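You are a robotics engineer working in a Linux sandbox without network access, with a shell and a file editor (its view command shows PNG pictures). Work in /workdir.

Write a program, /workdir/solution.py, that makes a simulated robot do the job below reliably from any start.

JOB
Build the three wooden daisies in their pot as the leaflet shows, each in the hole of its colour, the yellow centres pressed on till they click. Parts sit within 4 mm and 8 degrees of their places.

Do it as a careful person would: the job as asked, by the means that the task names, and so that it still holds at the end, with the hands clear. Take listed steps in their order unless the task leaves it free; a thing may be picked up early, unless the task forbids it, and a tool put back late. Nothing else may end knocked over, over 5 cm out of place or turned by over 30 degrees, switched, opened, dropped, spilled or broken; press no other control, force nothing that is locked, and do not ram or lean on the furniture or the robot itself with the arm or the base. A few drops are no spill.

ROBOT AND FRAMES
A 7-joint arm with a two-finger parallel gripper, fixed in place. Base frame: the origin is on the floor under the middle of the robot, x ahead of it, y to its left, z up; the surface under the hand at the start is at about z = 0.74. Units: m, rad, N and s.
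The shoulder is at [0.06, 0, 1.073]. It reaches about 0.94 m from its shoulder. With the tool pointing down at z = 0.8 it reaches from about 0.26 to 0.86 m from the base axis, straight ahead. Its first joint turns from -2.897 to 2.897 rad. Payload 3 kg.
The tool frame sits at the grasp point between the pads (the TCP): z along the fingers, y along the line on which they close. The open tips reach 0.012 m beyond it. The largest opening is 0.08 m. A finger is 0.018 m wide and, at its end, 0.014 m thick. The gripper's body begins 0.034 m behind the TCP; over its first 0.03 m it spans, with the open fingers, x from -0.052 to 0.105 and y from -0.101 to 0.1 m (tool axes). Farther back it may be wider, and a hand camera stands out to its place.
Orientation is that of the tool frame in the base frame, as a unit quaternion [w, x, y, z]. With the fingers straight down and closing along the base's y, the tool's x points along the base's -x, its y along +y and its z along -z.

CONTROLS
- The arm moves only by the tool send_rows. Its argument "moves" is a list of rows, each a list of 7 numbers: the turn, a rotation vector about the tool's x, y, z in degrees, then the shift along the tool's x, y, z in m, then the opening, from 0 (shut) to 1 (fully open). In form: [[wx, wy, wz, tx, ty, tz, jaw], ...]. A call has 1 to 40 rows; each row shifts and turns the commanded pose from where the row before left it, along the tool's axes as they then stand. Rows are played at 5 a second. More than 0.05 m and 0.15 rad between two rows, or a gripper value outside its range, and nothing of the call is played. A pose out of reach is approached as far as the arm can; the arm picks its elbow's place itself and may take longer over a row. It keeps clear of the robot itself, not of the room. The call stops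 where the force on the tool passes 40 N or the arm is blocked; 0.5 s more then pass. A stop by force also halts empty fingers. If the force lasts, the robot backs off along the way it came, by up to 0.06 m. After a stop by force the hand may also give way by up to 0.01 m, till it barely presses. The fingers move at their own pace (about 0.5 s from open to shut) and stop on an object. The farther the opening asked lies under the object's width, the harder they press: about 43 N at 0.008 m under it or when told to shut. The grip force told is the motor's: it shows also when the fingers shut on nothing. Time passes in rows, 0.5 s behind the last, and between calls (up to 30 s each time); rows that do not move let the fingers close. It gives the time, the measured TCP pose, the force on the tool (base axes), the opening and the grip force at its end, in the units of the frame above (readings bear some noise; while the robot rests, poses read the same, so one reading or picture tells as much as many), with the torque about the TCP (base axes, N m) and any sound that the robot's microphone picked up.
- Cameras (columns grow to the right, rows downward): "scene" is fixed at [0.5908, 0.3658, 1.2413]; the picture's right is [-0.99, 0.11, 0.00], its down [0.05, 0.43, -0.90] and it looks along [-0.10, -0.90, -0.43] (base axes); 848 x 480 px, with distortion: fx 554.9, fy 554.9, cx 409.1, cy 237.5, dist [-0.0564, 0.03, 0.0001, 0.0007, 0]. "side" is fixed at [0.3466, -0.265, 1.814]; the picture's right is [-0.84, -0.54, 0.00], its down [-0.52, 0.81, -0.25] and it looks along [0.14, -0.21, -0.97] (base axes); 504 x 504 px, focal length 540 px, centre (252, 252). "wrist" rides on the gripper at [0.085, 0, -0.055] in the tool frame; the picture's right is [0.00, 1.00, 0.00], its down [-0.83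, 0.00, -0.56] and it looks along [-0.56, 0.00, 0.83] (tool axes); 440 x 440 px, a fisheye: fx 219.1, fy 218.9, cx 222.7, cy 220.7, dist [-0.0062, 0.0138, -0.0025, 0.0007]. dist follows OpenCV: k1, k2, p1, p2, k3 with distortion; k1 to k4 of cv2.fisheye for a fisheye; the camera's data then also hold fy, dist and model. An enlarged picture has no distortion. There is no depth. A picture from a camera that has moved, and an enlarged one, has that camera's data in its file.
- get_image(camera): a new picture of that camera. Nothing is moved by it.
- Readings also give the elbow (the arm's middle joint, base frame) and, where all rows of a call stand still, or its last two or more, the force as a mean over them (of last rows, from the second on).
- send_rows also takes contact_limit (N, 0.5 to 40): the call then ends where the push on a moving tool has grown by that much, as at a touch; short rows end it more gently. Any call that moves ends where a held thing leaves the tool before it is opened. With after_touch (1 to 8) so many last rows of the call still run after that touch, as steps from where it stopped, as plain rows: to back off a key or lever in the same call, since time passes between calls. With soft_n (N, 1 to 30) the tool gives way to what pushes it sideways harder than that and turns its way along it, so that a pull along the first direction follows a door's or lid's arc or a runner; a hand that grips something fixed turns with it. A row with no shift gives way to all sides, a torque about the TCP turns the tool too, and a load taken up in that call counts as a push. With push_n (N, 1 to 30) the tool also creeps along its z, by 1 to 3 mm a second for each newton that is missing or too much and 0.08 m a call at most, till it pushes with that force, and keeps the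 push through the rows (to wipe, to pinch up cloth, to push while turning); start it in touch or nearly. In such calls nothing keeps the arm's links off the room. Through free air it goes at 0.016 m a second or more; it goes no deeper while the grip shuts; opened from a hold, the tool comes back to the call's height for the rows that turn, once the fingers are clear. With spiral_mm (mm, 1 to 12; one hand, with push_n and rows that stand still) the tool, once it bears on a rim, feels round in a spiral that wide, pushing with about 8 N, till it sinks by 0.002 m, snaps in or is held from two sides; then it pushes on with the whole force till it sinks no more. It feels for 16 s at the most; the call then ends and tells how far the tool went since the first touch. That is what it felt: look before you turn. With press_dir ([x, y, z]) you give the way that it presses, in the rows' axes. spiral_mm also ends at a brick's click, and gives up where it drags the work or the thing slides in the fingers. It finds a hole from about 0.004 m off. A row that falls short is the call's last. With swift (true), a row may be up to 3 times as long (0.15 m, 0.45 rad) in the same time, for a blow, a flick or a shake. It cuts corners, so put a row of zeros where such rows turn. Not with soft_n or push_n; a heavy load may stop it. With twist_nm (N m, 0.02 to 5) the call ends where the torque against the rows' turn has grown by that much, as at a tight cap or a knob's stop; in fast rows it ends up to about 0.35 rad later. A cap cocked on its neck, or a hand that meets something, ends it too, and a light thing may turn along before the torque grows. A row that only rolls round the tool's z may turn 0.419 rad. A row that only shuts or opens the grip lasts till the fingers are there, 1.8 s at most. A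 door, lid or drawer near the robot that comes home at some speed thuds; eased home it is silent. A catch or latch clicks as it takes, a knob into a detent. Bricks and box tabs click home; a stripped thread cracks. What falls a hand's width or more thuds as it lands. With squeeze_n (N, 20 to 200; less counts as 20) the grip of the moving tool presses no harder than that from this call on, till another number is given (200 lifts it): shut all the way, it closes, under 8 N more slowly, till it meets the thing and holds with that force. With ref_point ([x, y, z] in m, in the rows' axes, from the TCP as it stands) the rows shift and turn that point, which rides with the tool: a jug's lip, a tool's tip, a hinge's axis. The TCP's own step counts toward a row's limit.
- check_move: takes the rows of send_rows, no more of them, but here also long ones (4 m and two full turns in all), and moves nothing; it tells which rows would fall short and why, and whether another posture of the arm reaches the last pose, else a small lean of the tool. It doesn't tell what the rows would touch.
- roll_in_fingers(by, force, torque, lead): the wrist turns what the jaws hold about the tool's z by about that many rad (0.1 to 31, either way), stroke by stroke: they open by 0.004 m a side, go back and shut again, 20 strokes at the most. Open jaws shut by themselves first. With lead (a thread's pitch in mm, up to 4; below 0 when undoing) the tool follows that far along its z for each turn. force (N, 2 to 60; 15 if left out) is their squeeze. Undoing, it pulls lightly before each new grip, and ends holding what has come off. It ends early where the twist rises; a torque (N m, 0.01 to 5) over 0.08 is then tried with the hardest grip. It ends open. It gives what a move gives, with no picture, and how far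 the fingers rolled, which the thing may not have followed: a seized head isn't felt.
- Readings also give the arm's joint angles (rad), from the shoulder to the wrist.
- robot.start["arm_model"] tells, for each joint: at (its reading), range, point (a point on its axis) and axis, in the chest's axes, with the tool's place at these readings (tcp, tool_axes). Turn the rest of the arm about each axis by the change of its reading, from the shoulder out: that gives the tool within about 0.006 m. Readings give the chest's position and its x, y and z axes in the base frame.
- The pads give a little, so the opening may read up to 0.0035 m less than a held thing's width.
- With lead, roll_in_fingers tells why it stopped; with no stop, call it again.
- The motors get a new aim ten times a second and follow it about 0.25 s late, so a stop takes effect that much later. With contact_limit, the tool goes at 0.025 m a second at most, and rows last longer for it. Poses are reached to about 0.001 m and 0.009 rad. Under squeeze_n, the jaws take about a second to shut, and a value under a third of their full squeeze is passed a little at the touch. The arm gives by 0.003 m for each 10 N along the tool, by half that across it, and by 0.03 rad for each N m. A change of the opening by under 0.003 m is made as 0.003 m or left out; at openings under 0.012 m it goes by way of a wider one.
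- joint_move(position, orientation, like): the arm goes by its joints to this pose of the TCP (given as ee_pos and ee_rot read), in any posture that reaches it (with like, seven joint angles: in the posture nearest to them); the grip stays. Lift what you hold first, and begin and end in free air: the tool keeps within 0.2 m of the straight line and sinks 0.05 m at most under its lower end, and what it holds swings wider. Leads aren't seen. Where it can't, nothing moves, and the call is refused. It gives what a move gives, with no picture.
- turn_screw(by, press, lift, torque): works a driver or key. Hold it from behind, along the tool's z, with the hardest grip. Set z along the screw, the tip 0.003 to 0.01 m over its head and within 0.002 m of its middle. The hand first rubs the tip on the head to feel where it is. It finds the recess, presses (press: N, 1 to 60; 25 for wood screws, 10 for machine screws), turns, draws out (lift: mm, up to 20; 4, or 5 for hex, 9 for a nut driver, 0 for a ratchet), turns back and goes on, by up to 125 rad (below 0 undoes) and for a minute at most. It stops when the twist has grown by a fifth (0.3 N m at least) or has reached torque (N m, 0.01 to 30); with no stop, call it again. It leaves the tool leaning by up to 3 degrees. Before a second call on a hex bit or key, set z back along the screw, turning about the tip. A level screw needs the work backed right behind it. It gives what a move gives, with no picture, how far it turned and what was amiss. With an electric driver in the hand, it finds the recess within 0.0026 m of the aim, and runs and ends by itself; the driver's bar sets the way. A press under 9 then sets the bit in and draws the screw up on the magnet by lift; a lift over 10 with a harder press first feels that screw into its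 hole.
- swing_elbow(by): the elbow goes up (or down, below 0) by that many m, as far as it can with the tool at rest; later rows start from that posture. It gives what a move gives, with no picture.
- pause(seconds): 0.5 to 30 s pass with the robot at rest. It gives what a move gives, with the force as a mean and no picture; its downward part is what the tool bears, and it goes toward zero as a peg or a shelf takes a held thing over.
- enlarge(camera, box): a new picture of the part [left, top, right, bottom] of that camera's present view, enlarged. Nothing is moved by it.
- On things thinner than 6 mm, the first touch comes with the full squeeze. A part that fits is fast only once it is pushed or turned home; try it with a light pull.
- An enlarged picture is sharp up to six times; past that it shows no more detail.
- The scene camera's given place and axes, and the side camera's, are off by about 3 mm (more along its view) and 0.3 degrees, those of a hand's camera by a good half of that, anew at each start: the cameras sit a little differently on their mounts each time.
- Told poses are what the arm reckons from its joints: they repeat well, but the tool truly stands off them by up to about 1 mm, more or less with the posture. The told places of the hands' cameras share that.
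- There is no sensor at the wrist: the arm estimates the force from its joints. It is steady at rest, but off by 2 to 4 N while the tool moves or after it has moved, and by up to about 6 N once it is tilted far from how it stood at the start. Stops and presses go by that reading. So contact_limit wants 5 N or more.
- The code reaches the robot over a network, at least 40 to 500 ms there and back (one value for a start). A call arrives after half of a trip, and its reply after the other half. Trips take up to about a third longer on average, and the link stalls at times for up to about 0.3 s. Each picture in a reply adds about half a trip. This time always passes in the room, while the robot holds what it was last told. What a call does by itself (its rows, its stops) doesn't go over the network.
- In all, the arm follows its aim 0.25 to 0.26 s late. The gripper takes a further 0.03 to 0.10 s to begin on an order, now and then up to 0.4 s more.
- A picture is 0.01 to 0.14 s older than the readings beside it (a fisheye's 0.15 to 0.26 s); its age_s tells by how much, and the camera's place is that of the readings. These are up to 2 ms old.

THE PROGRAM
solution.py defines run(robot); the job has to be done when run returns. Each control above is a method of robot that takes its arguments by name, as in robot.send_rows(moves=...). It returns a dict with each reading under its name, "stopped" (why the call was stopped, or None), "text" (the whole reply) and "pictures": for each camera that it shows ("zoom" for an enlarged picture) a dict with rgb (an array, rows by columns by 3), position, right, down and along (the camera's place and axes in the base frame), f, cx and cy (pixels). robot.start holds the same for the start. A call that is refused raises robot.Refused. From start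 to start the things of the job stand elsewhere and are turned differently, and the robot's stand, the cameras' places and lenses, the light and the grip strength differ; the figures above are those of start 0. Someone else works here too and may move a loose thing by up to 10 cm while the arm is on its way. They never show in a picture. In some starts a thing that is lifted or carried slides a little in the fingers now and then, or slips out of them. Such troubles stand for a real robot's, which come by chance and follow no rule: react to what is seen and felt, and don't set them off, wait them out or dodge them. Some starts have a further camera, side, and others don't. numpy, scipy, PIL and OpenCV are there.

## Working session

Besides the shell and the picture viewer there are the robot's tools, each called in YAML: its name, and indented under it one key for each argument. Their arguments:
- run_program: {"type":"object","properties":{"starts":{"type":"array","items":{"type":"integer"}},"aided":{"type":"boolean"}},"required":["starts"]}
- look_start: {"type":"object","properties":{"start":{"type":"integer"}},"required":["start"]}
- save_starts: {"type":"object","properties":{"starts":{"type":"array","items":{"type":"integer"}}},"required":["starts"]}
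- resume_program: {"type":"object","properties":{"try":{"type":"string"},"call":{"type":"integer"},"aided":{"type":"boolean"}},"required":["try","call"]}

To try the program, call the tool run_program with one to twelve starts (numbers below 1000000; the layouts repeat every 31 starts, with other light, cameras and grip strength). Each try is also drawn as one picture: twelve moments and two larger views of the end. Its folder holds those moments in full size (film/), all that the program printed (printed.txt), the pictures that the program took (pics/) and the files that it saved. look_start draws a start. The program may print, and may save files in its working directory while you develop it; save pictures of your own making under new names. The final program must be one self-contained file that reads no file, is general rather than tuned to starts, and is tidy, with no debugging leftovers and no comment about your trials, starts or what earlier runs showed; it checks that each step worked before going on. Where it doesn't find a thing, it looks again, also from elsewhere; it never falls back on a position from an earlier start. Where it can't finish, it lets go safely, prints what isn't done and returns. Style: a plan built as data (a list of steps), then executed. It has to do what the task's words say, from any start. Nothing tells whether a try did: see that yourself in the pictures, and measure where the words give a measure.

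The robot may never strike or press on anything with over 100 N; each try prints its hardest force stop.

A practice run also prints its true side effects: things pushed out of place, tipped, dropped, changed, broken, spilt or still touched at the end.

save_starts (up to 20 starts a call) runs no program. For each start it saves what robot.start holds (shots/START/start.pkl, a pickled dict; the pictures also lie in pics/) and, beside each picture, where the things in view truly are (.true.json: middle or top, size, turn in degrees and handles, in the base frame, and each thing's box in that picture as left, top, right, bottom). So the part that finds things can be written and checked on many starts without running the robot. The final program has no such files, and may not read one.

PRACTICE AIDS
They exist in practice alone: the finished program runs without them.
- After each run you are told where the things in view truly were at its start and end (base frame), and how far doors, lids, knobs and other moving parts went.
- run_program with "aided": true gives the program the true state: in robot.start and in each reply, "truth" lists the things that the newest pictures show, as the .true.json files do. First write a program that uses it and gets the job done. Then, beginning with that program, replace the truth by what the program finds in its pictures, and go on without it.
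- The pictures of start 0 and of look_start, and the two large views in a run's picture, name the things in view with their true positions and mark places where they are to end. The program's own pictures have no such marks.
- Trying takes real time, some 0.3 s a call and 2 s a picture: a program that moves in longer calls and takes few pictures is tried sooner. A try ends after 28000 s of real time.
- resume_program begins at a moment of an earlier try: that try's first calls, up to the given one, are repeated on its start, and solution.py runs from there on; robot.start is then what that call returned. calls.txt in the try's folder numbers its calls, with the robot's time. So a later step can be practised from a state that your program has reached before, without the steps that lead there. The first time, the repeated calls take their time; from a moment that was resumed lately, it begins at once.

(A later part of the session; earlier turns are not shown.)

```bash
cd /workdir && cat dev/p6_job.py | head -480
```

```text
# ---------------------------------------------------------------- building

DETOUR_COST = 6.0
STEEPEST_PLACING = 62 * DEG
RELEASE_PLAY = 4 * MM
CENTRE_FREE_DEPTH = 7 * MM
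NUDGES = np.array([(0, 0), (1.6, 0), (-1.6, 0), (0, 1.5), (0, -1.5), (3.2, 0), (-3.2, 0)]) * MM
PRESS_FORCES = (19, 25, 31)
GIVE = 0.56 * MM        # of the arm, for each newton that it presses down with
SWERVE = 0.25           # of the tool away from the robot, as a share of that
PLUMB_WITHIN = 2.4 * MM
LEAVES_WITHIN = 5 * DEG


@dataclass(eq=False)
class Choice:
    """A part and a grasp; on a detour the part is first set down, to be taken anew."""
    cost: float
    part: Part
    grasp: Grasp
    detour: bool


def hover_height(kind, T, tool):
    """How far over a grasp the fingertips are clear of the part."""
    return max(apply(T, kind.corners)[:, 2].max() - tool[2, 3] + 26 * MM, 30 * MM)


def travel_on_stem(kind, hold, scene, daisy):
    """Heights of a part's foot over its seat: where it meets its mate, where it enters
    the close fit, and where the fingers let go of it."""
    if kind.is_stem:
        return HOLE_DEPTH, HOLE_DEPTH, 0.0
    stem = scene.stack(daisy)[0]
    seat = apply(inverse(stem.pose), scene.seat(kind, daisy)[:3, 3])[2]
    top = stem.kind.height - seat
    if kind.name == 'leaf sleeve':
        return top, stem.kind.neck - seat, top - inverse(hold)[2, 3] - 28 * MM
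    return top, top, top - CENTRE_FREE_DEPTH if kind.name == 'yellow centre' else 0.0


class Builder(Lookout):
    """Picks parts up and builds them in."""

    setbacks = 0    # mishaps since the load was picked up

    # choosing

    def placings(self, kind, grip, hold, daisy, scene):
        """The turns on its seat in which a part that is held so can be built in, with their costs."""
        room, seat = Room(scene.solids()), scene.seat(kind, daisy)
        meet, _, release = travel_on_stem(kind, hold, scene, daisy)
        found = []
        for spin in kind.spins() if hold[2, 2] < -np.cos(STEEPEST_PLACING) else ():
            tool = seat @ upright(max(release, 2 * MM) * UP, spin) @ inverse(hold)
            cost = awkwardness(self.hand.chain, room, tool, grip.width + 2 * RELEASE_PLAY,
                               max(meet - release + 20 * MM, 45 * MM))
            found += [] if cost is None else [(cost, spin)]
        return sorted(found)

    def free_spots(self, kind, near, scene):
        """The places along the front of the board with the most room round them."""
        room = Room(scene.screens())
        spots = [apply(scene.board, (x, y, 0)) for x in np.arange(-0.34, 0.35, 0.04)
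                 for y in (-0.125, -0.085)]
        free = [room.gaps((spot + 10 * MM * UP)[None], 0.0, 0.1).min() for spot in spots]
        order = np.argsort([0.05 * np.linalg.norm(spot - near) - gap for spot, gap in zip(spots, free)])
        return [spots[i] for i in order[:5] if free[i] > min(kind.radius, 35 * MM) + 25 * MM]

    def best_setting_down(self, kind, grip, hold, near, scene):
        """The cost of setting a held part on a free spot, its pose as it is let go and its pose
        at rest; or None.  A part that cannot be stood up is laid with its top toward the robot."""
        chain, room, things = self.hand.chain, Room(scene.solids()), Room(scene.screens())
        spots = self.free_spots(kind, near, scene)

        def laid(spot, heading, angle, gap):
            axes = turn(heading * UP) @ turn(hold[1, :3] * angle * DEG)
            height = gap - (kind.corners @ axes[2]).min()
            return pose(spot - axes @ kind.middle * [1, 1, 0] + height * UP, axes)

        for (lean, tips), spot in itertools.product(kind.rests.items(), spots):
            found = []
            for side, tip, heading in itertools.product({lean, -lean}, {*tips, *np.negative(tips)},
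                                                        np.arange(0, 360, 30) * DEG):
                T = laid(spot, heading, side + tip, 0.8 * MM)
                tool = T @ inverse(hold)
                if (tool[2, 2] < -np.cos(STEEPEST_LEAN + 6 * DEG)
                        and things.gaps(apply(T, kind.skin), 12 * MM).min() > 0):
                    cost = awkwardness(chain, room, tool, grip.width + 2 * RELEASE_PLAY, 0.04)
                    if cost is not None:
                        cost += (tip / 25) ** 2 + lean / 30 * (2 + T[:3, 2] @ unit(spot - chain.shoulder))
                        found.append((cost, T, laid(spot, heading, side, 0.0)))
            if found:
                return min(found, key=lambda entry: entry[0])
        return None

    def reachable_grasps(self, part, scene):
        """The grasps that the robot can come down to, each with what that costs."""
        others, itself = Room(scene.solids([part])), Room([(p, part.pose) for p in part.kind.bulk])
        for grasp in grasps(part.kind, part.pose, scene.floor(part.middle())):
            tool = part.pose @ inverse(grasp.hold)
            if itself.gaps(apply(tool, PALM_SKIN), 2 * MM).min() > 0:
                cost = awkwardness(self.hand.chain, others, tool, grasp.opening,
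                                   hover_height(part.kind, part.pose, tool))
                if cost is not None:
                    yield grasp, grasp.cost + cost

    def choices(self, part, daisy):
        """The ways to get a part to a daisy, or without a daisy to a free spot; the best first."""
        kind, scene, found, ends = part.kind, self.scene, [], {}
        rest = replace(scene, parts=[other for other in scene.parts if other is not part])
        reachable = sorted(self.reachable_grasps(part, scene), key=lambda entry: entry[1])
        for detour in (False, True) if daisy else (True,):
            for grasp, cost in reachable:
                cost += DETOUR_COST if detour else ((grasp.tilt / DEG + 4) / 35) ** 2
                if len(found) > 3 and cost > sorted(choice.cost for choice in found)[3] - 0.5:
                    continue
                skew = wrap(bearing(grasp.hold[1, :2]), np.pi) if kind.order == 2 else 0
                key = detour, grasp.grip, *np.round([grasp.tilt, skew, 200 * grasp.hold[2, 3]], 1)
                if key not in ends and detour:
                    ends[key] = self.best_setting_down(kind, grasp.grip, grasp.hold, part.middle(), rest)
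                elif key not in ends:
                    ends[key] = min(self.placings(kind, grasp.grip, grasp.hold, daisy, rest), default=None)
                if ends[key] is not None:
                    found.append(Choice(cost + ends[key][0], part, grasp, detour))
        return sorted(found, key=lambda choice: choice.cost)

    # picking up and setting down

    def come_over(self, choices):
        """Bring the open fingers over the first choice that has a clear way, and give that."""
        hand = self.hand
        hand.lift_elbow()
        for choice in choices[:8]:
            tool = choice.part.pose @ inverse(choice.grasp.hold)
            hand.grip(choice.grasp.opening)
            legs = self.way_to(shifted(tool, hover_height(choice.part.kind, choice.part.pose, tool) * UP))
            if legs:
                hand.go(legs)
                return choice
        return None

    def forget(self, part):
        self.scene.parts.remove(part)
        self.last_seen = part.middle()

    def look_again(self, part):
        """Measure a loose part from close by; it may have been moved since it was seen."""
        scene, kind = self.scene, part.kind
        view = self.hand.close_up(part.middle(), kind.radius + 8 * MM)
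        screens = scene.screens([part])
        if kind.is_stem and lean_of(part.pose) < 10 * DEG:
            T, score = fit(kind, part.pose, [view], (1, 1, 0.5, 0.6, 0.6, 0), 3 * MM, screens,
                           pivot=np.zeros(3))
        else:
            T, score = refit(kind, part.pose, [view], scene, screens)
        if score < 0.3 or np.linalg.norm(apply(T, kind.middle) - part.middle()) > 6 * MM:
            self.forget(part)
            raise Mishap(f'the {kind.name} is not where it was')
        part.pose = T

    def check_place(self, part):
        """Make sure that a part and its neighbours lie as they did when the grasp was chosen."""
        scene, before = self.scene, part.pose
        self.look_again(part)
        known = list(scene.parts)
        self.search([None], part.middle(), 0.1)
        if scene.parts != known:
            raise Mishap(f'things have moved near the {part.kind.name}')
        if (before[:3, 2] @ part.pose[:3, 2] < np.cos(6 * DEG)
                or abs(apply(before, part.kind.middle)[2] - part.middle()[2]) > 3 * MM):
            raise Mishap(f'the {part.kind.name} lies otherwise than it seemed')

    def pick(self, choice):
        hand, part, kind, grasp = self.hand, choice.part, choice.part.kind, choice.grasp
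        self.check_place(part)
        tool = part.pose @ inverse(grasp.hold)
        stopped = hand.feel(shifted(tool, 4 * MM * UP), stride=5 * MM)
        if not stopped:
            hand.settle(shifted(tool, 4 * MM * UP), PAD_Z * UP, 0.5 * MM)
            stopped = hand.feel(tool)
        self.forget(part)
        if stopped and hand.tool[2, 3] > tool[2, 3] + 2.5 * MM:
            raise Mishap(f'the fingers touched something over the {kind.name}')
        hand.grip(0.0)
        hold = inverse(hand.tool) @ part.pose
        self.load, self.grip, self.setbacks = kind, grasp.grip, 0
        self.hold = shifted(hold, -apply(hold, grasp.grip.middle) * [0, 1, 0])
        if not self.holding():
            raise Mishap(f'the fingers did not close on the {kind.name}')
        stopped = hand.shift(32 * MM * UP, stride=6 * MM)
        if stopped:
            raise Mishap(f'lifting the {kind.name}: {stopped}')
        self.measure_hold()

    def holding(self):
        return max(self.grip.width - 4.5 * MM, 3 * MM) < self.hand.opening < self.grip.width + 3 * MM

    def measure_hold(self):
        """Find the held part in the fingers; tells whether it has slid or turned much."""
        hand, kind, pivot, before = self.hand, self.load, self.grip.middle, self.hold
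        if not self.holding():
            raise Mishap(f'the {kind.name} has left the fingers')
        view = hand.close_up(apply(hand.tool @ before, kind.middle), 0.9 * kind.radius + 12 * MM)
        about, down = pose(apply(before, pivot)), -hand.tool[2, :3] * [1, 0, 1]
        tips = (0, -9, 9) if kind.order else (0, -3, 3) if kind.is_stem else (0,)
        spins = (-30, -20, -10, 10, 20, 30) if len(self.grip.spins) > 1 else ()
        turns = [about @ pose(axes=turn([0, tip * DEG, 0])) @ inverse(about) @ before for tip in tips]
        turns += [before @ upright((0, 0, 0), spin * DEG) for spin in spins]
        guesses = [shifted(T, slide * MM * down) for slide in (0, 3, 6.5) for T in turns]
        leeway = (1.2, 1.2, 1.2, 1, 3, 3) if kind.order else (0.7, 1, 1.5, 1, 0.5, 1)
        hold, score = best_fit(kind, guesses, [view], leeway, 2.5 * MM, held=True, pivot=pivot)
        if score < 0.22:
            raise Mishap(f'the {kind.name} does not show in the fingers')
        self.hold = hold
        return (np.linalg.norm(apply(hold, pivot) - apply(before, pivot)) > 5 * MM
                or np.linalg.norm(turn_between(before, hold)) > 6 * DEG)

    def let_go(self):
        """Open the fingers and draw them up."""
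        hand, kind = self.hand, self.load
        T, self.load = hand.tool @ self.hold, None
        self.last_seen = apply(T, kind.middle)
        hand.grip(min(self.grip.width + 2 * RELEASE_PLAY, FULL_OPENING))
        hand.shift(hover_height(kind, T, hand.tool) * UP, stride=8 * MM)

    def set_down(self):
        """Put the held part on a free spot of the board."""
        hand, scene, kind = self.hand, self.scene, self.load
        best = self.best_setting_down(kind, self.grip, self.hold, hand.tool[:3, 3], scene)
        if best is None:
            raise Mishap(f'there is no free spot for the {kind.name}')
        _, let_go, at_rest = best
        tool = let_go @ inverse(self.hold)
        self.travel(shifted(tool, 20 * MM * UP))
        hand.feel(tool)
        self.let_go()
        scene.parts.append(Part(kind, at_rest))
        self.look_again(scene.parts[-1])

    def fetch(self, kind, daisy):
        """Take a part of a kind in a grasp that will also do at its daisy."""
        for _ in range(4):
            self.find_missing()
            parts = self.scene.loose(kind)
            choices = [choice for part in parts for choice in self.choices(part, daisy)]
            choice = self.come_over(sorted(choices, key=lambda choice: choice.cost))
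            if choice is None:
                for part in parts:
                    self.forget(part)
                raise Mishap(f'no {kind.name} can be ' + ('reached' if parts else 'found'))
            self.pick(choice)
            if not choice.detour:
                return
            self.set_down()
        raise Mishap(f'no grasp of the {kind.name} will do')

    # building in

    def mate(self, kind, daisy):
        """A point of the hole or the stem that the held part goes to."""
        height = travel_on_stem(kind, self.hold, self.scene, daisy)[0] - 12 * MM * (not kind.is_stem)
        return apply(self.scene.seat(kind, daisy), height * UP)

    def load_solids(self, tool):
        return [(piece, tool @ self.hold) for piece in self.load.bulk]

    def view_past_load(self, point):
        view = self.hand.close_up(point, 0.032)
        view.hand += self.load_solids(view.tool)
        return view

    def measure_pot(self, views):
        scene = self.scene
        screens = [(piece, T) for piece, T in scene.screens() if piece not in POT.bulk]
        pot, score = fit(POT, scene.pot, views, (2, 2, 0.3, 0, 0, 0.3), 3 * MM, screens)
        if score < 0.3:
            raise Mishap('the hole does not show')
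        scene.pot = pot

    def measure_daisy(self, daisy, views):
        """Find how a stem leans in its hole: by its top bloom, or by itself if it has none."""
        scene = self.scene
        stem, *rest = scene.stack(daisy)
        top = next((part for part in rest[::-1] if part.kind.name.endswith('bloom')), stem)
        plumb, pivot = upright(stem.pose[:3, 3], spin_of(stem.pose)), top.kind.height * UP
        leans = [(0, 0, 0), *circle(1.4 * DEG, 0, 4)]
        guesses = [top.pose] + [plumb @ pose(axes=turn(lean)) @ inverse(stem.pose) @ top.pose
                                for lean in leans]
        leeway = (1.2, 1.2, 0, 0.3, 0.3, 0) if top is stem else (1.5, 1.5, 0.3, 1, 1, 3)
        T, score = best_fit(top.kind, guesses, views, leeway, 2 * MM, scene.screens([top, stem]),
                            pivot=pivot)
        if score < 0.25:
            raise Mishap(f'the {top.kind.name} does not show')
        scene.lean(daisy, apply(T, pivot))

    def come_to_mate(self, kind, daisy, over):
        """Go to a pose over the held part's seat, and measure that from beside and from there."""
        hand, room, mate = self.hand, Room(self.scene.solids()), self.mate(kind, daisy)
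        asides, views = [], []
        for reach, side in itertools.product((0.05, 0.03, 0.075), (90, -90, 135, -135, 45, -45)):
            T = shifted(over, 15 * MM * UP + reach * level(heading_and_lean(over)[0] + side * DEG))
            cost = awkwardness(hand.chain, room, T, hand.opening, 0.0)
            screens = hand_solids(T, hand.opening) + self.load_solids(T)
            if cost is not None and not hidden((T @ hand.mount)[:3, 3], mate[None], screens, -4 * MM)[0]:
                asides.append((cost + 40 * abs(reach - 0.05) + abs(np.cos(side * DEG)), T))
        for _, T in sorted(asides, key=lambda entry: entry[0])[:5]:
            legs = self.way_to(T)
            if legs:
                hand.go(legs)
                views.append(self.view_past_load(mate))
                break
        self.travel(over)
        if self.measure_hold():
            raise Mishap(f'the {kind.name} has slid in the fingers')
        views.append(self.view_past_load(mate))
        if kind.is_stem:
            self.measure_pot(views)
        else:
            self.measure_daisy(daisy, views)

    def thread(self, daisy):
        """Put the held stem into its hole, or the held part on its stem."""
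        hand, scene, kind = self.hand, self.scene, self.load
        placings = self.placings(kind, self.grip, self.hold, daisy, scene)
        if not placings or (self.setbacks > 2 and not kind.is_stem):
            self.set_down()
            raise Mishap(f'the {kind.name} has to be taken another way')
        spin = placings[self.setbacks % len(placings)][1]

        def tool_at(height, nudge=(0, 0)):
            tool = scene.seat(kind, daisy) @ upright(height * UP, spin) @ inverse(self.hold)
            return shifted(tool, turn(heading_and_lean(tool)[0] * UP) @ [*nudge, 0])

        def height_of_foot():
            if not self.holding():
                raise Mishap(f'the {kind.name} has left the fingers')
            return (inverse(scene.seat(kind, daisy)) @ hand.tool @ self.hold)[2, 3]

        meet, enter, release = travel_on_stem(kind, self.hold, scene, daisy)
        self.come_to_mate(kind, daisy, tool_at(meet + 16 * MM))
        for mouth in sorted({meet, enter}, reverse=True):
            for nudge in NUDGES:
                if not hand.feel(tool_at(mouth + 3.5 * MM, nudge)):
                    hand.settle(tool_at(mouth + 3.5 * MM, nudge), self.hold[:3, 3], 0.3 * MM)
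                    hand.feel(tool_at(mouth - 5.5 * MM, nudge), stride=2.3 * MM)
                print(f'  nudge {nudge / MM} reached {(height_of_foot() - mouth) / MM:.1f}')
                if height_of_foot() < mouth - 3.5 * MM:
                    break
                hand.shift((mouth + 6 * MM - height_of_foot()) * UP, stride=4 * MM)
                if mouth == meet:
                    self.measure_hold()
            else:
                raise Mishap(f'the {kind.name} did not go in')
        if not kind.is_stem:
            scene.lean(daisy, scene.stack(daisy)[0].pose[:3, 3] + UP)
        hand.feel(tool_at(release - 1.5 * MM, nudge), stride=3 * MM)
        print(f'  reached {height_of_foot() / MM:.1f} of {release / MM:.1f}')
        self.let_go()

    def find_on_seat(self, kind, daisy, views, rises=(0.0,)):
        """Whether the views show a part on its seat, which then counts as built in.

        One that shows so much higher is stuck on the stem, and counts as loose.
        """
        scene = self.scene
        seat = scene.seat(kind, daisy)
        if kind.is_stem:
            T, score = fit(kind, seat, views, (0.5, 0.5, 1, 0.7, 0.7, 0), 3 * MM, scene.screens(),
                           pivot=HOLE_DEPTH * UP)
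        else:
            spins = np.arange(0, 360 / kind.order, 12) * DEG if kind.order else [0]
            guesses = [seat @ upright(rise * UP, spin) for rise in rises for spin in spins]
            T, score = best_fit(kind, guesses, views, (1, 1, 2, 1, 1, 6), 4 * MM, scene.screens())
        if score < 0.33:
            return False
        spin, sits = spin_of(T) - spin_of(seat), T[2, 3] < seat[2, 3] + 4 * MM
        scene.parts.append(Part(kind, seat @ upright((0, 0, 0), spin), daisy) if sits else Part(kind, T))
        return sits

    def fell_on_seat(self, kind, daisy):
        """Whether a part that went missing over its seat has ended up on it."""
        hand, scene, views = self.hand, self.scene, []
        seat = scene.seat(kind, daisy)
        if kind.name not in self.missing() or np.linalg.norm((self.last_seen - seat[:3, 3])[:2]) > 0.02:
            return False
        meet = travel_on_stem(kind, np.eye(4), scene, daisy)[0]
        middle = apply(seat, kind.middle + meet / 2 * UP * (not kind.is_stem))
        for side in (-0.7, 0.7):
            if self.look_at(middle, 0.2, side):
                views.append(hand.close_up(middle, kind.radius + meet / 3 + 8 * MM))
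        return self.find_on_seat(kind, daisy, views, np.arange(0, meet - 2 * MM, 5 * MM))

    def mount(self, name, daisy):
        kind = KINDS[name]
        if self.load is None:
            if self.last_seen is not None and self.fell_on_seat(kind, daisy):
                return
            self.fetch(kind, daisy)
        self.thread(daisy)
        middle = apply(self.scene.seat(kind, daisy), kind.middle)
        if not self.find_on_seat(kind, daisy, [self.hand.close_up(middle, kind.radius + 8 * MM)]):
            raise Mishap(f'the {name} does not show on its seat')

    def leaf_pushes(self, sleeve, way):
        """Poses of the shut fingertips beside a leaf, to push it round one way; the best first."""
        chain, room, found = self.hand.chain, Room(self.scene.solids()), []
        for leaf, heading, tilt in itertools.product((0, 180), np.arange(0, 360, 15), (0, -15, 15, -30, 30)):
            axes = tool_axes(heading * DEG, tilt * DEG)
            aside = 10 * MM + np.abs(axes[1, :2]) @ [9 * MM, 15 * MM]
            tips = np.array([26 * MM, -way * aside, 11 * MM])
            T = upright(sleeve.pose[:3, 3], spin_of(sleeve.pose) + leaf * DEG) @ pose(tips - TIP_Z * axes[:, 2], axes)
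            cost = awkwardness(chain, room, T, 0.0, 0.03)
            found += [] if cost is None else [(cost + abs(tilt) / 60, T)]
        return [T for _, T in sorted(found, key=lambda entry: entry[0])]

    def turn_leaves(self, name, daisy):
        """Push a sleeve round on its stem, if its leaves do not point as the leaflet shows."""
        hand, scene, sleeve = self.hand, self.scene, self.scene.stack(daisy)[1]
        for _ in range(3):
            miss = wrap(spin_of(scene.pot) + LEAF_SPINS[daisy] - spin_of(sleeve.pose), np.pi)
            if abs(miss) < LEAVES_WITHIN:
                return
            hand.grip(0.0)
            itself, points = Room([(piece, sleeve.pose) for piece in sleeve.kind.bulk]), hand_skin(0.0)[0]
            room = Room(scene.solids([sleeve]))
            axis = pose(sleeve.pose[:3, 3])
            for tool in self.leaf_pushes(sleeve, np.sign(miss))[:12]:
                arc = [axis @ upright((0, 0, 0), np.sign(miss) * k * DEG) @ inverse(axis) @ tool for k in range(120)]
                touch = next((k for k, T in enumerate(arc) if itself.gaps(apply(T, points), -1 * MM).min() < 0), 120)
                arc = arc[:touch + int(abs(miss) / DEG) + 1]
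                legs = (touch < 30 and awkwardness(hand.chain, room, arc[-1], 0.0, 0.0) is not None
                        and self.way_to(shifted(tool, 30 * MM * UP)))
                if legs:
                    break
            else:
                print(f'The leaves of the {daisy} daisy cannot be reached to turn them.')
                return
            hand.go(legs)
            if not hand.feel(tool):
                hand.settle(tool, TIP_Z * UP, 0.5 * MM)
                hand.follow(arc[::-3][::-1] + arc[-1:], contact_limit=TOUCH)
                sleeve.pose = sleeve.pose @ upright((0, 0, 0), miss)
                hand.follow(arc[:-13:-3])
            hand.shift(30 * MM * UP, stride=6 * MM)
            self.look_at(sleeve.middle(), 0.2)
            view = hand.close_up(sleeve.middle(), sleeve.kind.radius + 8 * MM)
            guesses = [sleeve.pose @ upright((0, 0, 0), k * 10 * DEG) for k in (0, *range(-8, 10))]
            T, score = best_fit(sleeve.kind, guesses, [view], (1, 1, 1, 1, 1, 6), 3 * MM, scene.screens([sleeve]))
            sleeve.pose = upright(sleeve.pose[:3, 3], spin_of(T))

    def pose_over(self, daisy, depth, opening, liking):
        """The best pose of the tool with its fingertips so deep under the top of a plumb daisy."""
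        scene, found = self.scene, []
        stem, *_, centre = scene.stack(daisy)
        room = Room(scene.solids([centre]))
        tips = np.array([*stem.pose[:2, 3], centre.pose[2, 3] + centre.kind.height - depth])
        for tilt, heading in itertools.product((0, -8, 8), np.arange(0, 360, 15) * DEG):
            axes = tool_axes(heading, tilt * DEG)
            T = pose(tips - TIP_Z * axes[:, 2], axes)
            cost = awkwardness(self.hand.chain, room, T, opening, 0.035)
            found += [] if cost is None else [(cost + abs(tilt) / 20 - liking(T), T)]
        if not found:
            raise Mishap(f'the top of the {daisy} daisy cannot be reached')
        return min(found, key=lambda entry: entry[0])[1]

    def press(self, name, daisy):
        """Press a centre home with the shut fingertips, briskly, and harder each time."""
        hand, scene = self.hand, self.scene
        centres = sum(part.kind.name == name for part in scene.parts if part.daisy)
        tool = self.pose_over(daisy, 1 * MM, 0.0,
                              lambda T: -0.2 * np.linalg.norm(turn_between(hand.tool, T)))
        ready, inward = shifted(tool, 6 * MM * UP), -unit((tool[:3, 3] - hand.chain.shoulder) * [1, 1, 0])
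        hand.grip(0.0)
        self.travel(shifted(tool, 20 * MM * UP))
        for force in PRESS_FORCES:
            hand.feel(ready)
            hand.settle(ready, TIP_Z * UP, 0.5 * MM)
```

```bash
cd /workdir && sed -n 480,640p dev/p6_job.py; cat dev/p3_plan.py
```

```text
            hand.settle(ready, TIP_Z * UP, 0.5 * MM)
            start, depth = hand.aim, force * GIVE + 4 * MM
            hand.follow([shifted(start, -3 * MM * UP)] + straight(
                shifted(start, -3 * MM * UP), depth * (SWERVE * inward - UP), 5 * MM), contact_limit=force)
            hand.follow(straight(hand.aim, start[:3, 3] + 4 * MM * UP - hand.aim[:3, 3], 6 * MM))
            if hand.clicks >= centres:
                hand.clicks = centres
                hand.shift(15 * MM * UP)
                return
        raise Mishap('the centre did not click')

    def off_plumb(self, daisy):
        stem, *_, centre = self.scene.stack(daisy)
        return (centre.middle() - stem.pose[:3, 3]) * [1, 1, 0]

    def straighten(self, daisy):
        """Stand a daisy up that leans in its hole, by closing the fingers round its centre."""
        hand, off = self.hand, self.off_plumb(daisy)
        width = KINDS['yellow centre'].grips[0].width
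        tool = self.pose_over(daisy, 11 * MM, width + 18 * MM, lambda T: 6 * abs(T[:3, 1] @ unit(off)))
        hand.grip(width + 18 * MM)
        self.travel(shifted(tool, 25 * MM * UP))
        if not hand.feel(tool):
            hand.settle(tool, PAD_Z * UP, 0.5 * MM)
            for opening in (width + 8 * MM, width + 4 * MM, width, width + 10 * MM):
                hand.grip(opening)
        hand.shift(25 * MM * UP, stride=6 * MM)
        self.scene.lean(daisy, self.scene.stack(daisy)[0].pose[:3, 3] + UP)

    def inspect(self):
        """Look at the daisies from two sides, and straighten those that lean."""
        hand, scene = self.hand, self.scene
        for within in PLUMB_WITHIN * np.array([1.0, 1.2, 1.4]):
            views = {daisy: [] for daisy in DAISIES}
            for side in (-0.5, 0.5):
                if self.look_at(scene.pot[:3, 3] + 0.1 * UP, 0.17, side):
                    for daisy in DAISIES:
                        views[daisy].append(hand.close_up(scene.stack(daisy)[-2].middle(), 0.035))
            for daisy in DAISIES:
                self.measure_daisy(daisy, views[daisy])
                print(f'  off plumb {daisy} {self.off_plumb(daisy) / MM}')
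            leaning = [daisy for daisy in DAISIES if np.linalg.norm(self.off_plumb(daisy)) > within]
            if not leaning:
                return
            for daisy in leaning:
                self.straighten(daisy)
        raise Mishap('a daisy still leans')

    def make_room(self):
        """Move the parts that could not be taken once the daisies stand."""
        scene = self.scene
        later = replace(scene, parts=[part for part in scene.parts if not part.kind.is_stem])
        for step in PLAN:
            if step.action == 'mount' and not step.part.startswith(('small', 'yellow')):
                kind = KINDS[step.part]
                later.parts.append(Part(kind, later.seat(kind, step.daisy), step.daisy))
        if self.load is not None:
            self.set_down()
        self.find_missing()
        for part in scene.loose():
            if not part.kind.is_stem and next(self.reachable_grasps(part, later), None) is None:
                choice = self.come_over(self.choices(part, None))
                if choice is not None:
                    self.pick(choice)
                    self.set_down()

    def put_away(self):
        """Get rid of a load: on a free spot, or else as low as it goes where it is."""
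        if self.load is not None and self.setbacks < 2:
            self.set_down()
        elif self.load is not None:
            self.hand.shift((TABLE_Z - self.hand.tool[2, 3]) * UP, stride=5 * MM, contact_limit=TOUCH)
            self.let_go()

    def withdraw(self):
        if self.scene.pot is not None and not self.look_at(self.scene.pot[:3, 3], 0.38):
            raise Mishap('there is no clear way up')

    def recover(self):
        """Back off after a mishap, and forget a load that is gone."""
        hand = self.hand
        self.setbacks += 1
        if self.load is not None and not self.holding():
            self.last_seen, self.load = hand.tool[:3, 3], None
            hand.grip(min(hand.opening + 12 * MM, FULL_OPENING))
        if hand.tool[2, 3] < TABLE_Z + 0.25:
            hand.shift(30 * MM * UP, stride=8 * MM)


# ---------------------------------------------------------------- the job

@dataclass(frozen=True)
class Step:
    action: str
    part: str = None
    daisy: str = None

    def __str__(self):
        words = self.action.replace('_', ' ')
        return f'{words} the {self.part} of the {self.daisy} daisy' if self.part else words


TRIES = 8
DAISIES = ('blue', 'pink', 'white')
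PLAN = [
    Step('survey'),
    Step('make_room'),
    *(Step('mount', f'{daisy} stem', daisy) for daisy in DAISIES),
    *(Step(action, 'leaf sleeve', daisy) for daisy in DAISIES for action in ('mount', 'turn_leaves')),
    *(Step('mount', f'large {daisy} bloom', daisy) for daisy in DAISIES),
    Step('mount', 'small white bloom', 'pink'),
    Step('mount', 'small pink bloom', 'white'),
    *(Step(action, 'yellow centre', daisy) for daisy in DAISIES for action in ('mount', 'press')),
    Step('inspect'),
    Step('withdraw'),
]
GIVING_UP = [Step('put_away'), Step('withdraw')]


def carry_out(builder, step):
    """Try a step until it works; tells whether it did."""
    arguments = (step.part, step.daisy) if step.part else ()
    for _ in range(TRIES):
        try:
            getattr(builder, step.action)(*arguments)
            return True
        except (Mishap, builder.hand.robot.Refused) as mishap:
            print(f'{step}: {mishap}')
            builder.recover()
    return False


def run(robot):
    builder = Builder(robot)
    for done, step in enumerate(PLAN):
        if not carry_out(builder, step):
            builder.setbacks = 0
            for last_step in GIVING_UP:
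                carry_out(builder, last_step)
            print('Not done:', '; '.join(map(str, PLAN[done:])))
            return
    print('The three daisies are built.')


# ---------------------------------------------------------------- the arm and its room

AMPLE = 8 * MM
WRIST_RADIUS = 58 * MM
STRETCHED_ELBOW = 0.56


class Chain:
    """The arm's joints, from the robot's own description of them."""

    def __init__(self, start):
        model = start['arm_model']
        chest = pose(start['chest position'], rigid(start['chest axes']))
        self.at, self.limits = np.array(model['at']), np.array(model['range'])
        self.points = apply(chest, model['point'])
        self.axes = unit(np.array(model['axis']) @ chest[:3, :3].T)
        self.tool = chest @ pose(model['tcp'], rigid(model['tool_axes']))
        self.shoulder = self.points[1]
        self.limits[3, 0] = STRETCHED_ELBOW

    def lines(self, angles):
        """A point on each joint's axis, these axes, and the tool's pose."""
        T, points, axes = np.eye(4), [], []
        for point, axis, change in zip(self.points, self.axes, angles - self.at):
            R = turn(axis * change)
            T = T @ pose(point - R @ point, R)
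            points.append(apply(T, point))
            axes.append(T[:3, :3] @ axis)
        return np.array(points), np.array(axes), T @ self.tool

    def follow(self, angles, tool):
        """The joint angles nearest to the given ones that reach a pose, or None."""
        for _ in range(25):
            points, axes, T = self.lines(angles)
            miss = np.r_[tool[:3, 3] - T[:3, 3], T[:3, :3] @ turn_between(T, tool)]
            if np.abs(miss).max() < 0.5 * MM:
                return angles
            J = np.vstack([np.cross(axes, T[:3, 3] - points).T, axes.T])
            step = J.T @ np.linalg.solve(J @ J.T + 1e-5 * np.eye(6), miss)
            angles = angles + step * min(1, 0.25 / np.abs(step).max())
        return None

    def spare(self, angles):
        """How far each joint is from its nearer limit."""
        return np.minimum(angles - self.limits[:, 0], self.limits[:, 1] - angles)

    def posture(self, tool):
        """The joint angles at a pose when it is reached with the elbow up, or None."""
        azimuth = bearing(tool[:3, 3] - self.shoulder)
        middle = self.limits[6].mean()
        roll = middle + wrap(azimuth - heading_and_lean(tool)[0] - middle)
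        return self.follow(np.array([azimuth, 0.5, 0, 1.8, 0, 0.85, roll]), tool)

    def balls(self, angles):
        """Middles of balls that fill the wrist and the forearm."""
        points, axes, _ = self.lines(angles)
        wrist, side = points[5], axes[5]
        over_hand = wrist + np.cross(side, axes[6]) * (np.cross(side, axes[6]) @ (points[6] - wrist))
        return np.vstack([np.linspace(wrist + 0.01 * side, over_hand, 4),
                          np.linspace(wrist + 0.04 * side, wrist + 0.075 * side, 2),
                          np.linspace(wrist + 0.075 * side - 0.04 * axes[4], points[3], 8)])


def heading_and_lean(tool):
    """A tool's axes as a heading and, in that heading's frame, a rotation vector."""
    flipped = tool[:3, :3] @ tool_axes(0)
    heading = spin_of(flipped)
    return heading, Rotation.from_matrix(turn(-heading * UP) @ flipped).as_rotvec()


def outer_skin(pieces, spacing):
    points = np.vstack([piece.skin(spacing) for piece in pieces])
    return points[np.min([piece.distance(points) for piece in pieces], 0) > -0.1 * MM]


PALM_SKIN = outer_skin(PALM, 7 * MM)
FINGER_SKINS = {side: outer_skin(pieces, 4 * MM) for side, pieces in FINGERS.items()}


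def hand_skin(opening, load=()):
    """Points on the hand and on its load in the tool's frame, and the gap that each wants."""
    fingers = [skin + [0, side * opening / 2, 0] for side, skin in FINGER_SKINS.items()]
    points = np.vstack([PALM_SKIN, *fingers, np.reshape(load, (-1, 3))])
    return points, np.where(np.arange(len(points)) < len(PALM_SKIN), 3.5 * MM, 1.0 * MM)


class Room:
    """The things that the robot has to keep clear of, as (Convex, pose) pairs."""

    def __init__(self, solids):
        self.solids = [(piece, inverse(T)) for piece, T in solids]
        corners = [apply(T, piece.corners) for piece, T in solids]
        self.low = np.array([c.min(0) for c in corners])
        self.high = np.array([c.max(0) for c in corners])

    def gaps(self, points, wanted, ample=AMPLE):
        """For each solid, the room left between it and the points, up to an ample one."""
        gaps = np.full(len(self.solids), ample)
        wanted = np.broadcast_to(wanted, len(points))
        low, high = self.low - wanted.max() - ample, self.high + wanted.max() + ample
        for i in np.flatnonzero(((low < points.max(0)) & (high > points.min(0))).all(1)):
            near = ((points > low[i]) & (points < high[i])).all(1)
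            if near.any():
                piece, back = self.solids[i]
                gaps[i] = min(ample, (piece.distance(apply(back, points[near])) - wanted[near]).min())
        return gaps

    def robot_gaps(self, chain, angles, tool, skin):
        return np.minimum(self.gaps(apply(tool, skin[0]), skin[1]),
                          self.gaps(chain.balls(angles), WRIST_RADIUS + 4 * MM))


def awkwardness(chain, room, tool, opening, rise):
    """A cost for coming straight down to a pose from so high over it; None if that can't be done."""
    points, wanted = hand_skin(opening)
    gaps = AMPLE
    for height in np.linspace(0, rise, int(rise / (15 * MM)) + 2):
        gaps = np.minimum(gaps, room.gaps(apply(tool, points) + height * UP, wanted))
        if gaps.min() < 0:
            return None
    low = chain.posture(tool)
    high = None if low is None else chain.follow(low, shifted(tool, rise * UP))
    if high is None or np.abs(high - low).max() > 0.6:
        return None
    spare = np.minimum(chain.spare(low), chain.spare(high))
    arm_gaps = room.gaps(chain.balls(low), WRIST_RADIUS + 12 * MM, 3 * AMPLE)
    if spare.min() < 0.04 or spare[6] < 0.15 or arm_gaps.min() < 0:
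        return None
    return (np.sum((1 - gaps / AMPLE) ** 2) + np.sum((1 - arm_gaps / (3 * AMPLE)) ** 2)
            + 1.5 * np.sum(np.maximum(1 - spare / 0.35, 0) ** 2)
            + 1.5 * max(1 - low[5] / 0.4, 0) ** 2 + 0.2 * low[4] ** 2 + 0.3 * (1 - spare[6] / np.pi) ** 2)


# ---------------------------------------------------------------- paths

def straight(start, by, stride):
    count = int(np.ceil(np.linalg.norm(by) / stride - 1e-6))
    return [shifted(start, by * (k + 1) / count) for k in range(count)]


def crossing(start, goal, swing, righted):
    """Poses 1 cm and 3 degrees apart from one to another, on which the heading changes by swing.

    If righted, the tool points straight down half way.
    """
    (heading, lean), (_, last_lean) = heading_and_lean(start), heading_and_lean(goal)
    leaning = (2 * max(np.linalg.norm(lean), np.linalg.norm(last_lean)) if righted
               else np.linalg.norm(last_lean - lean))
    way = goal[:3, 3] - start[:3, 3]
    count = int(max(np.linalg.norm(way) / 0.01, np.hypot(swing, leaning) / (2.7 * DEG))) + 1
    poses = []
    for t in np.linspace(0, 1, count + 1):
        shares = (max(1 - 2 * t, 0), max(2 * t - 1, 0)) if righted else (1 - t, t)
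        axes = turn((heading + t * swing) * UP) @ turn(shares[0] * lean + shares[1] * last_lean)
        poses.append(pose(start[:3, 3] + t * way, axes @ tool_axes(0)))
    return poses


def clear_heights(room, poses, skin, low):
    """Heights at which the poses pass over what is in their way; if low, no higher than need be."""
    heights = np.array([T[2, 3] for T in poses])
    if low:
        heights[1:-1] = heights.min()
    lifts, needed = np.arange(0, 0.3, 0.012), np.zeros(len(poses))
    for k, T in enumerate(poses):
        points = apply(T, skin[0]) + (heights[k] - T[2, 3]) * UP
        lift = next((z for z in lifts if room.gaps(points + z * UP, skin[1]).min() >= AMPLE), 0.3)
        needed[k] = heights[k] + lift if lift else 0.0
    heights = np.maximum(heights, maximum_filter1d(needed, 7))
    heights = np.minimum(np.maximum.accumulate(heights), np.maximum.accumulate(heights[::-1])[::-1])
    index = np.arange(len(poses))
    return (heights - 0.01 * np.abs(index[:, None] - index)).max(1)


def route(chain, room, angles, start, goal, skin, low):
    """A clear way to a goal as three legs (up, across, down), or None."""
    swing = wrap(heading_and_lean(goal)[0] - heading_and_lean(start)[0])
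    sweep = wrap(bearing(goal[:3, 3] - chain.shoulder) - bearing(start[:3, 3] - chain.shoulder))
    roll = angles[6] + angles[4] * np.cos(angles[5]) + sweep - chain.limits[6].mean()
    swings = sorted((swing, swing - np.sign(swing) * 2 * np.pi), key=lambda s: abs(roll - s))
    at_start = np.minimum(room.robot_gaps(chain, angles, start, skin) - 1 * MM, -0.5 * MM)
    least_spare = np.minimum(chain.spare(angles) - 0.02, 0)

    def passes(legs):
        posture = angles
        for leg, least in zip(legs, (at_start, 0.9 * AMPLE, -0.5 * MM)):
            for T in leg:
                before, posture = posture, chain.follow(posture, T)
                if (posture is None or np.abs(posture - before).max() > 0.3
                        or (chain.spare(posture) < least_spare).any()
                        or (room.robot_gaps(chain, posture, T, skin) < least).any()):
                    return False
        return True

    for swing in (s for s in swings if abs(roll - s) < np.pi + 0.5):
        ways = [crossing(start, goal, swing, righted) for righted in (False, True)]
        profiles = [clear_heights(room, poses, skin, low) for poses in ways]
        for extra in (0, 0.02, 0.04, 0.07, 0.1, 0.14, 0.19, 0.24, 0.3):
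            for poses, heights in zip(ways, profiles):
                heights = np.maximum(heights, min(start[2, 3], goal[2, 3]) + extra)
                across = [shifted(T, (z - T[2, 3]) * UP) for T, z in zip(poses, heights)]
                legs = (straight(start, across[0][:3, 3] - start[:3, 3], 0.008), across[1:],
                        straight(across[-1], goal[:3, 3] - across[-1][:3, 3], 0.008))
                if passes(legs):
                    return legs
    return None


# ---------------------------------------------------------------- grasps

STEEPEST_LEAN = 47 * DEG
PAD_OFFSETS = np.array(list(itertools.product(range(-10, 11), np.arange(-14, 6, 0.5)))) * MM


@dataclass(eq=False)
class Grasp:
    grip: Grip
    hold: np.ndarray    # the part's pose in the tool's frame
    tilt: float         # of the tool against the part's axis
    opening: float      # of the fingers as they come down
    cost: float


def pad_place(kind, grip, axes, up, headroom, opening):
    """Where the TCP goes in a part's frame for these tool axes, and how well the pads hold.

    up: the vertical in the part's frame;  headroom: the height of its origin over the floor.
    Unless the tool comes from the side of the foot, the pads stay over that, to stand it up.
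    """
    heights = np.arange(grip.span[0] + 0.5 * MM, grip.span[1], MM)
    flat = axes[:, [0, 2]]
    pads = grip.middle + PAD_OFFSETS @ flat.T
    drop = PAD_HALF * np.abs(flat.T @ UP).sum()
    fall = PAD_HALF * np.abs(flat.T @ up).sum() + (opening / 2 + 15 * MM) * abs(axes[:, 1] @ up)
    free = pads @ up + headroom - fall > grip.gap
    if axes[2, 2] < 0.3:
        free &= pads[:, 2] - drop > 0.7 * grip.gap
    corners = kind.corners @ axes
    beside = corners[(np.abs(corners[:, 1]) > grip.width / 2 + 0.1 * MM)
                     & (np.abs(corners[:, 1]) < opening / 2 + 17 * MM)]
    x, z = ((beside[:, None, [0, 2]] - pads @ flat)[..., k] for k in (0, 1))
    free &= ~((np.abs(x) < PAD_HALF + 1.5 * MM) & (z < PAD_HALF + 1.5 * MM)).any(0)
    x, z = ((kind.height * UP - pads) @ flat).T
    free &= (z > -33.5 * MM) | (np.abs(x) > 30 * MM)
    pads, offsets = pads[free], PAD_OFFSETS[free]
    if not free.any():
        return None, 0.0
    lengths = []
    for line in grip.lines:
        touch = np.outer(heights, UP) + line * np.cross(axes[:, 1], UP)
        inside = PAD_HALF - np.abs((touch @ flat)[:, None] - pads @ flat).max(2)
        lengths.append(ramp(inside, 0.7 * MM, 1.4 * MM).sum(0))
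    length = np.min(lengths, 0)
    best = (length - np.linalg.norm(offsets * [0.35, 0.15], axis=1) / MM).argmax()
    return pads[best] - PAD_Z * axes[:, 2], length[best] * MM


def grasps(kind, T, floor):
    """The ways to take a part that lies at a pose, the best first."""
    found, tilts = [], np.arange(-180, 180, 7.5) * DEG
    for grip in kind.grips:
        for spin, extra, tilt in itertools.product(kind.spins(), grip.spins, tilts):
            axes = tool_axes(spin + extra, tilt)
            world = T[:3, :3] @ axes
            if world[2, 2] > -np.cos(STEEPEST_LEAN) or abs(world[2, 1]) > np.sin(14 * DEG):
                continue
            for play, pinch in ((5 * MM, 0), (2.8 * MM, 0.6)):
                opening = grip.width + 2 * play
                place, length = pad_place(kind, grip, axes, T[2, :3], T[2, 3] - floor, opening)
                if length > 2.5 * MM:
                    cost = (grip.cost + pinch + 4 * max(1 - length / (7 * MM), 0)
                            + 1.5 * (1 + world[2, 2]) + (world[2, 1] / 0.2) ** 2
                            + (len(grip.spins) > 1) * extra ** 2)
                    found.append(Grasp(grip, inverse(pose(place, axes)), tilt, opening, cost))
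    return sorted(found, key=lambda grasp: grasp.cost)
```

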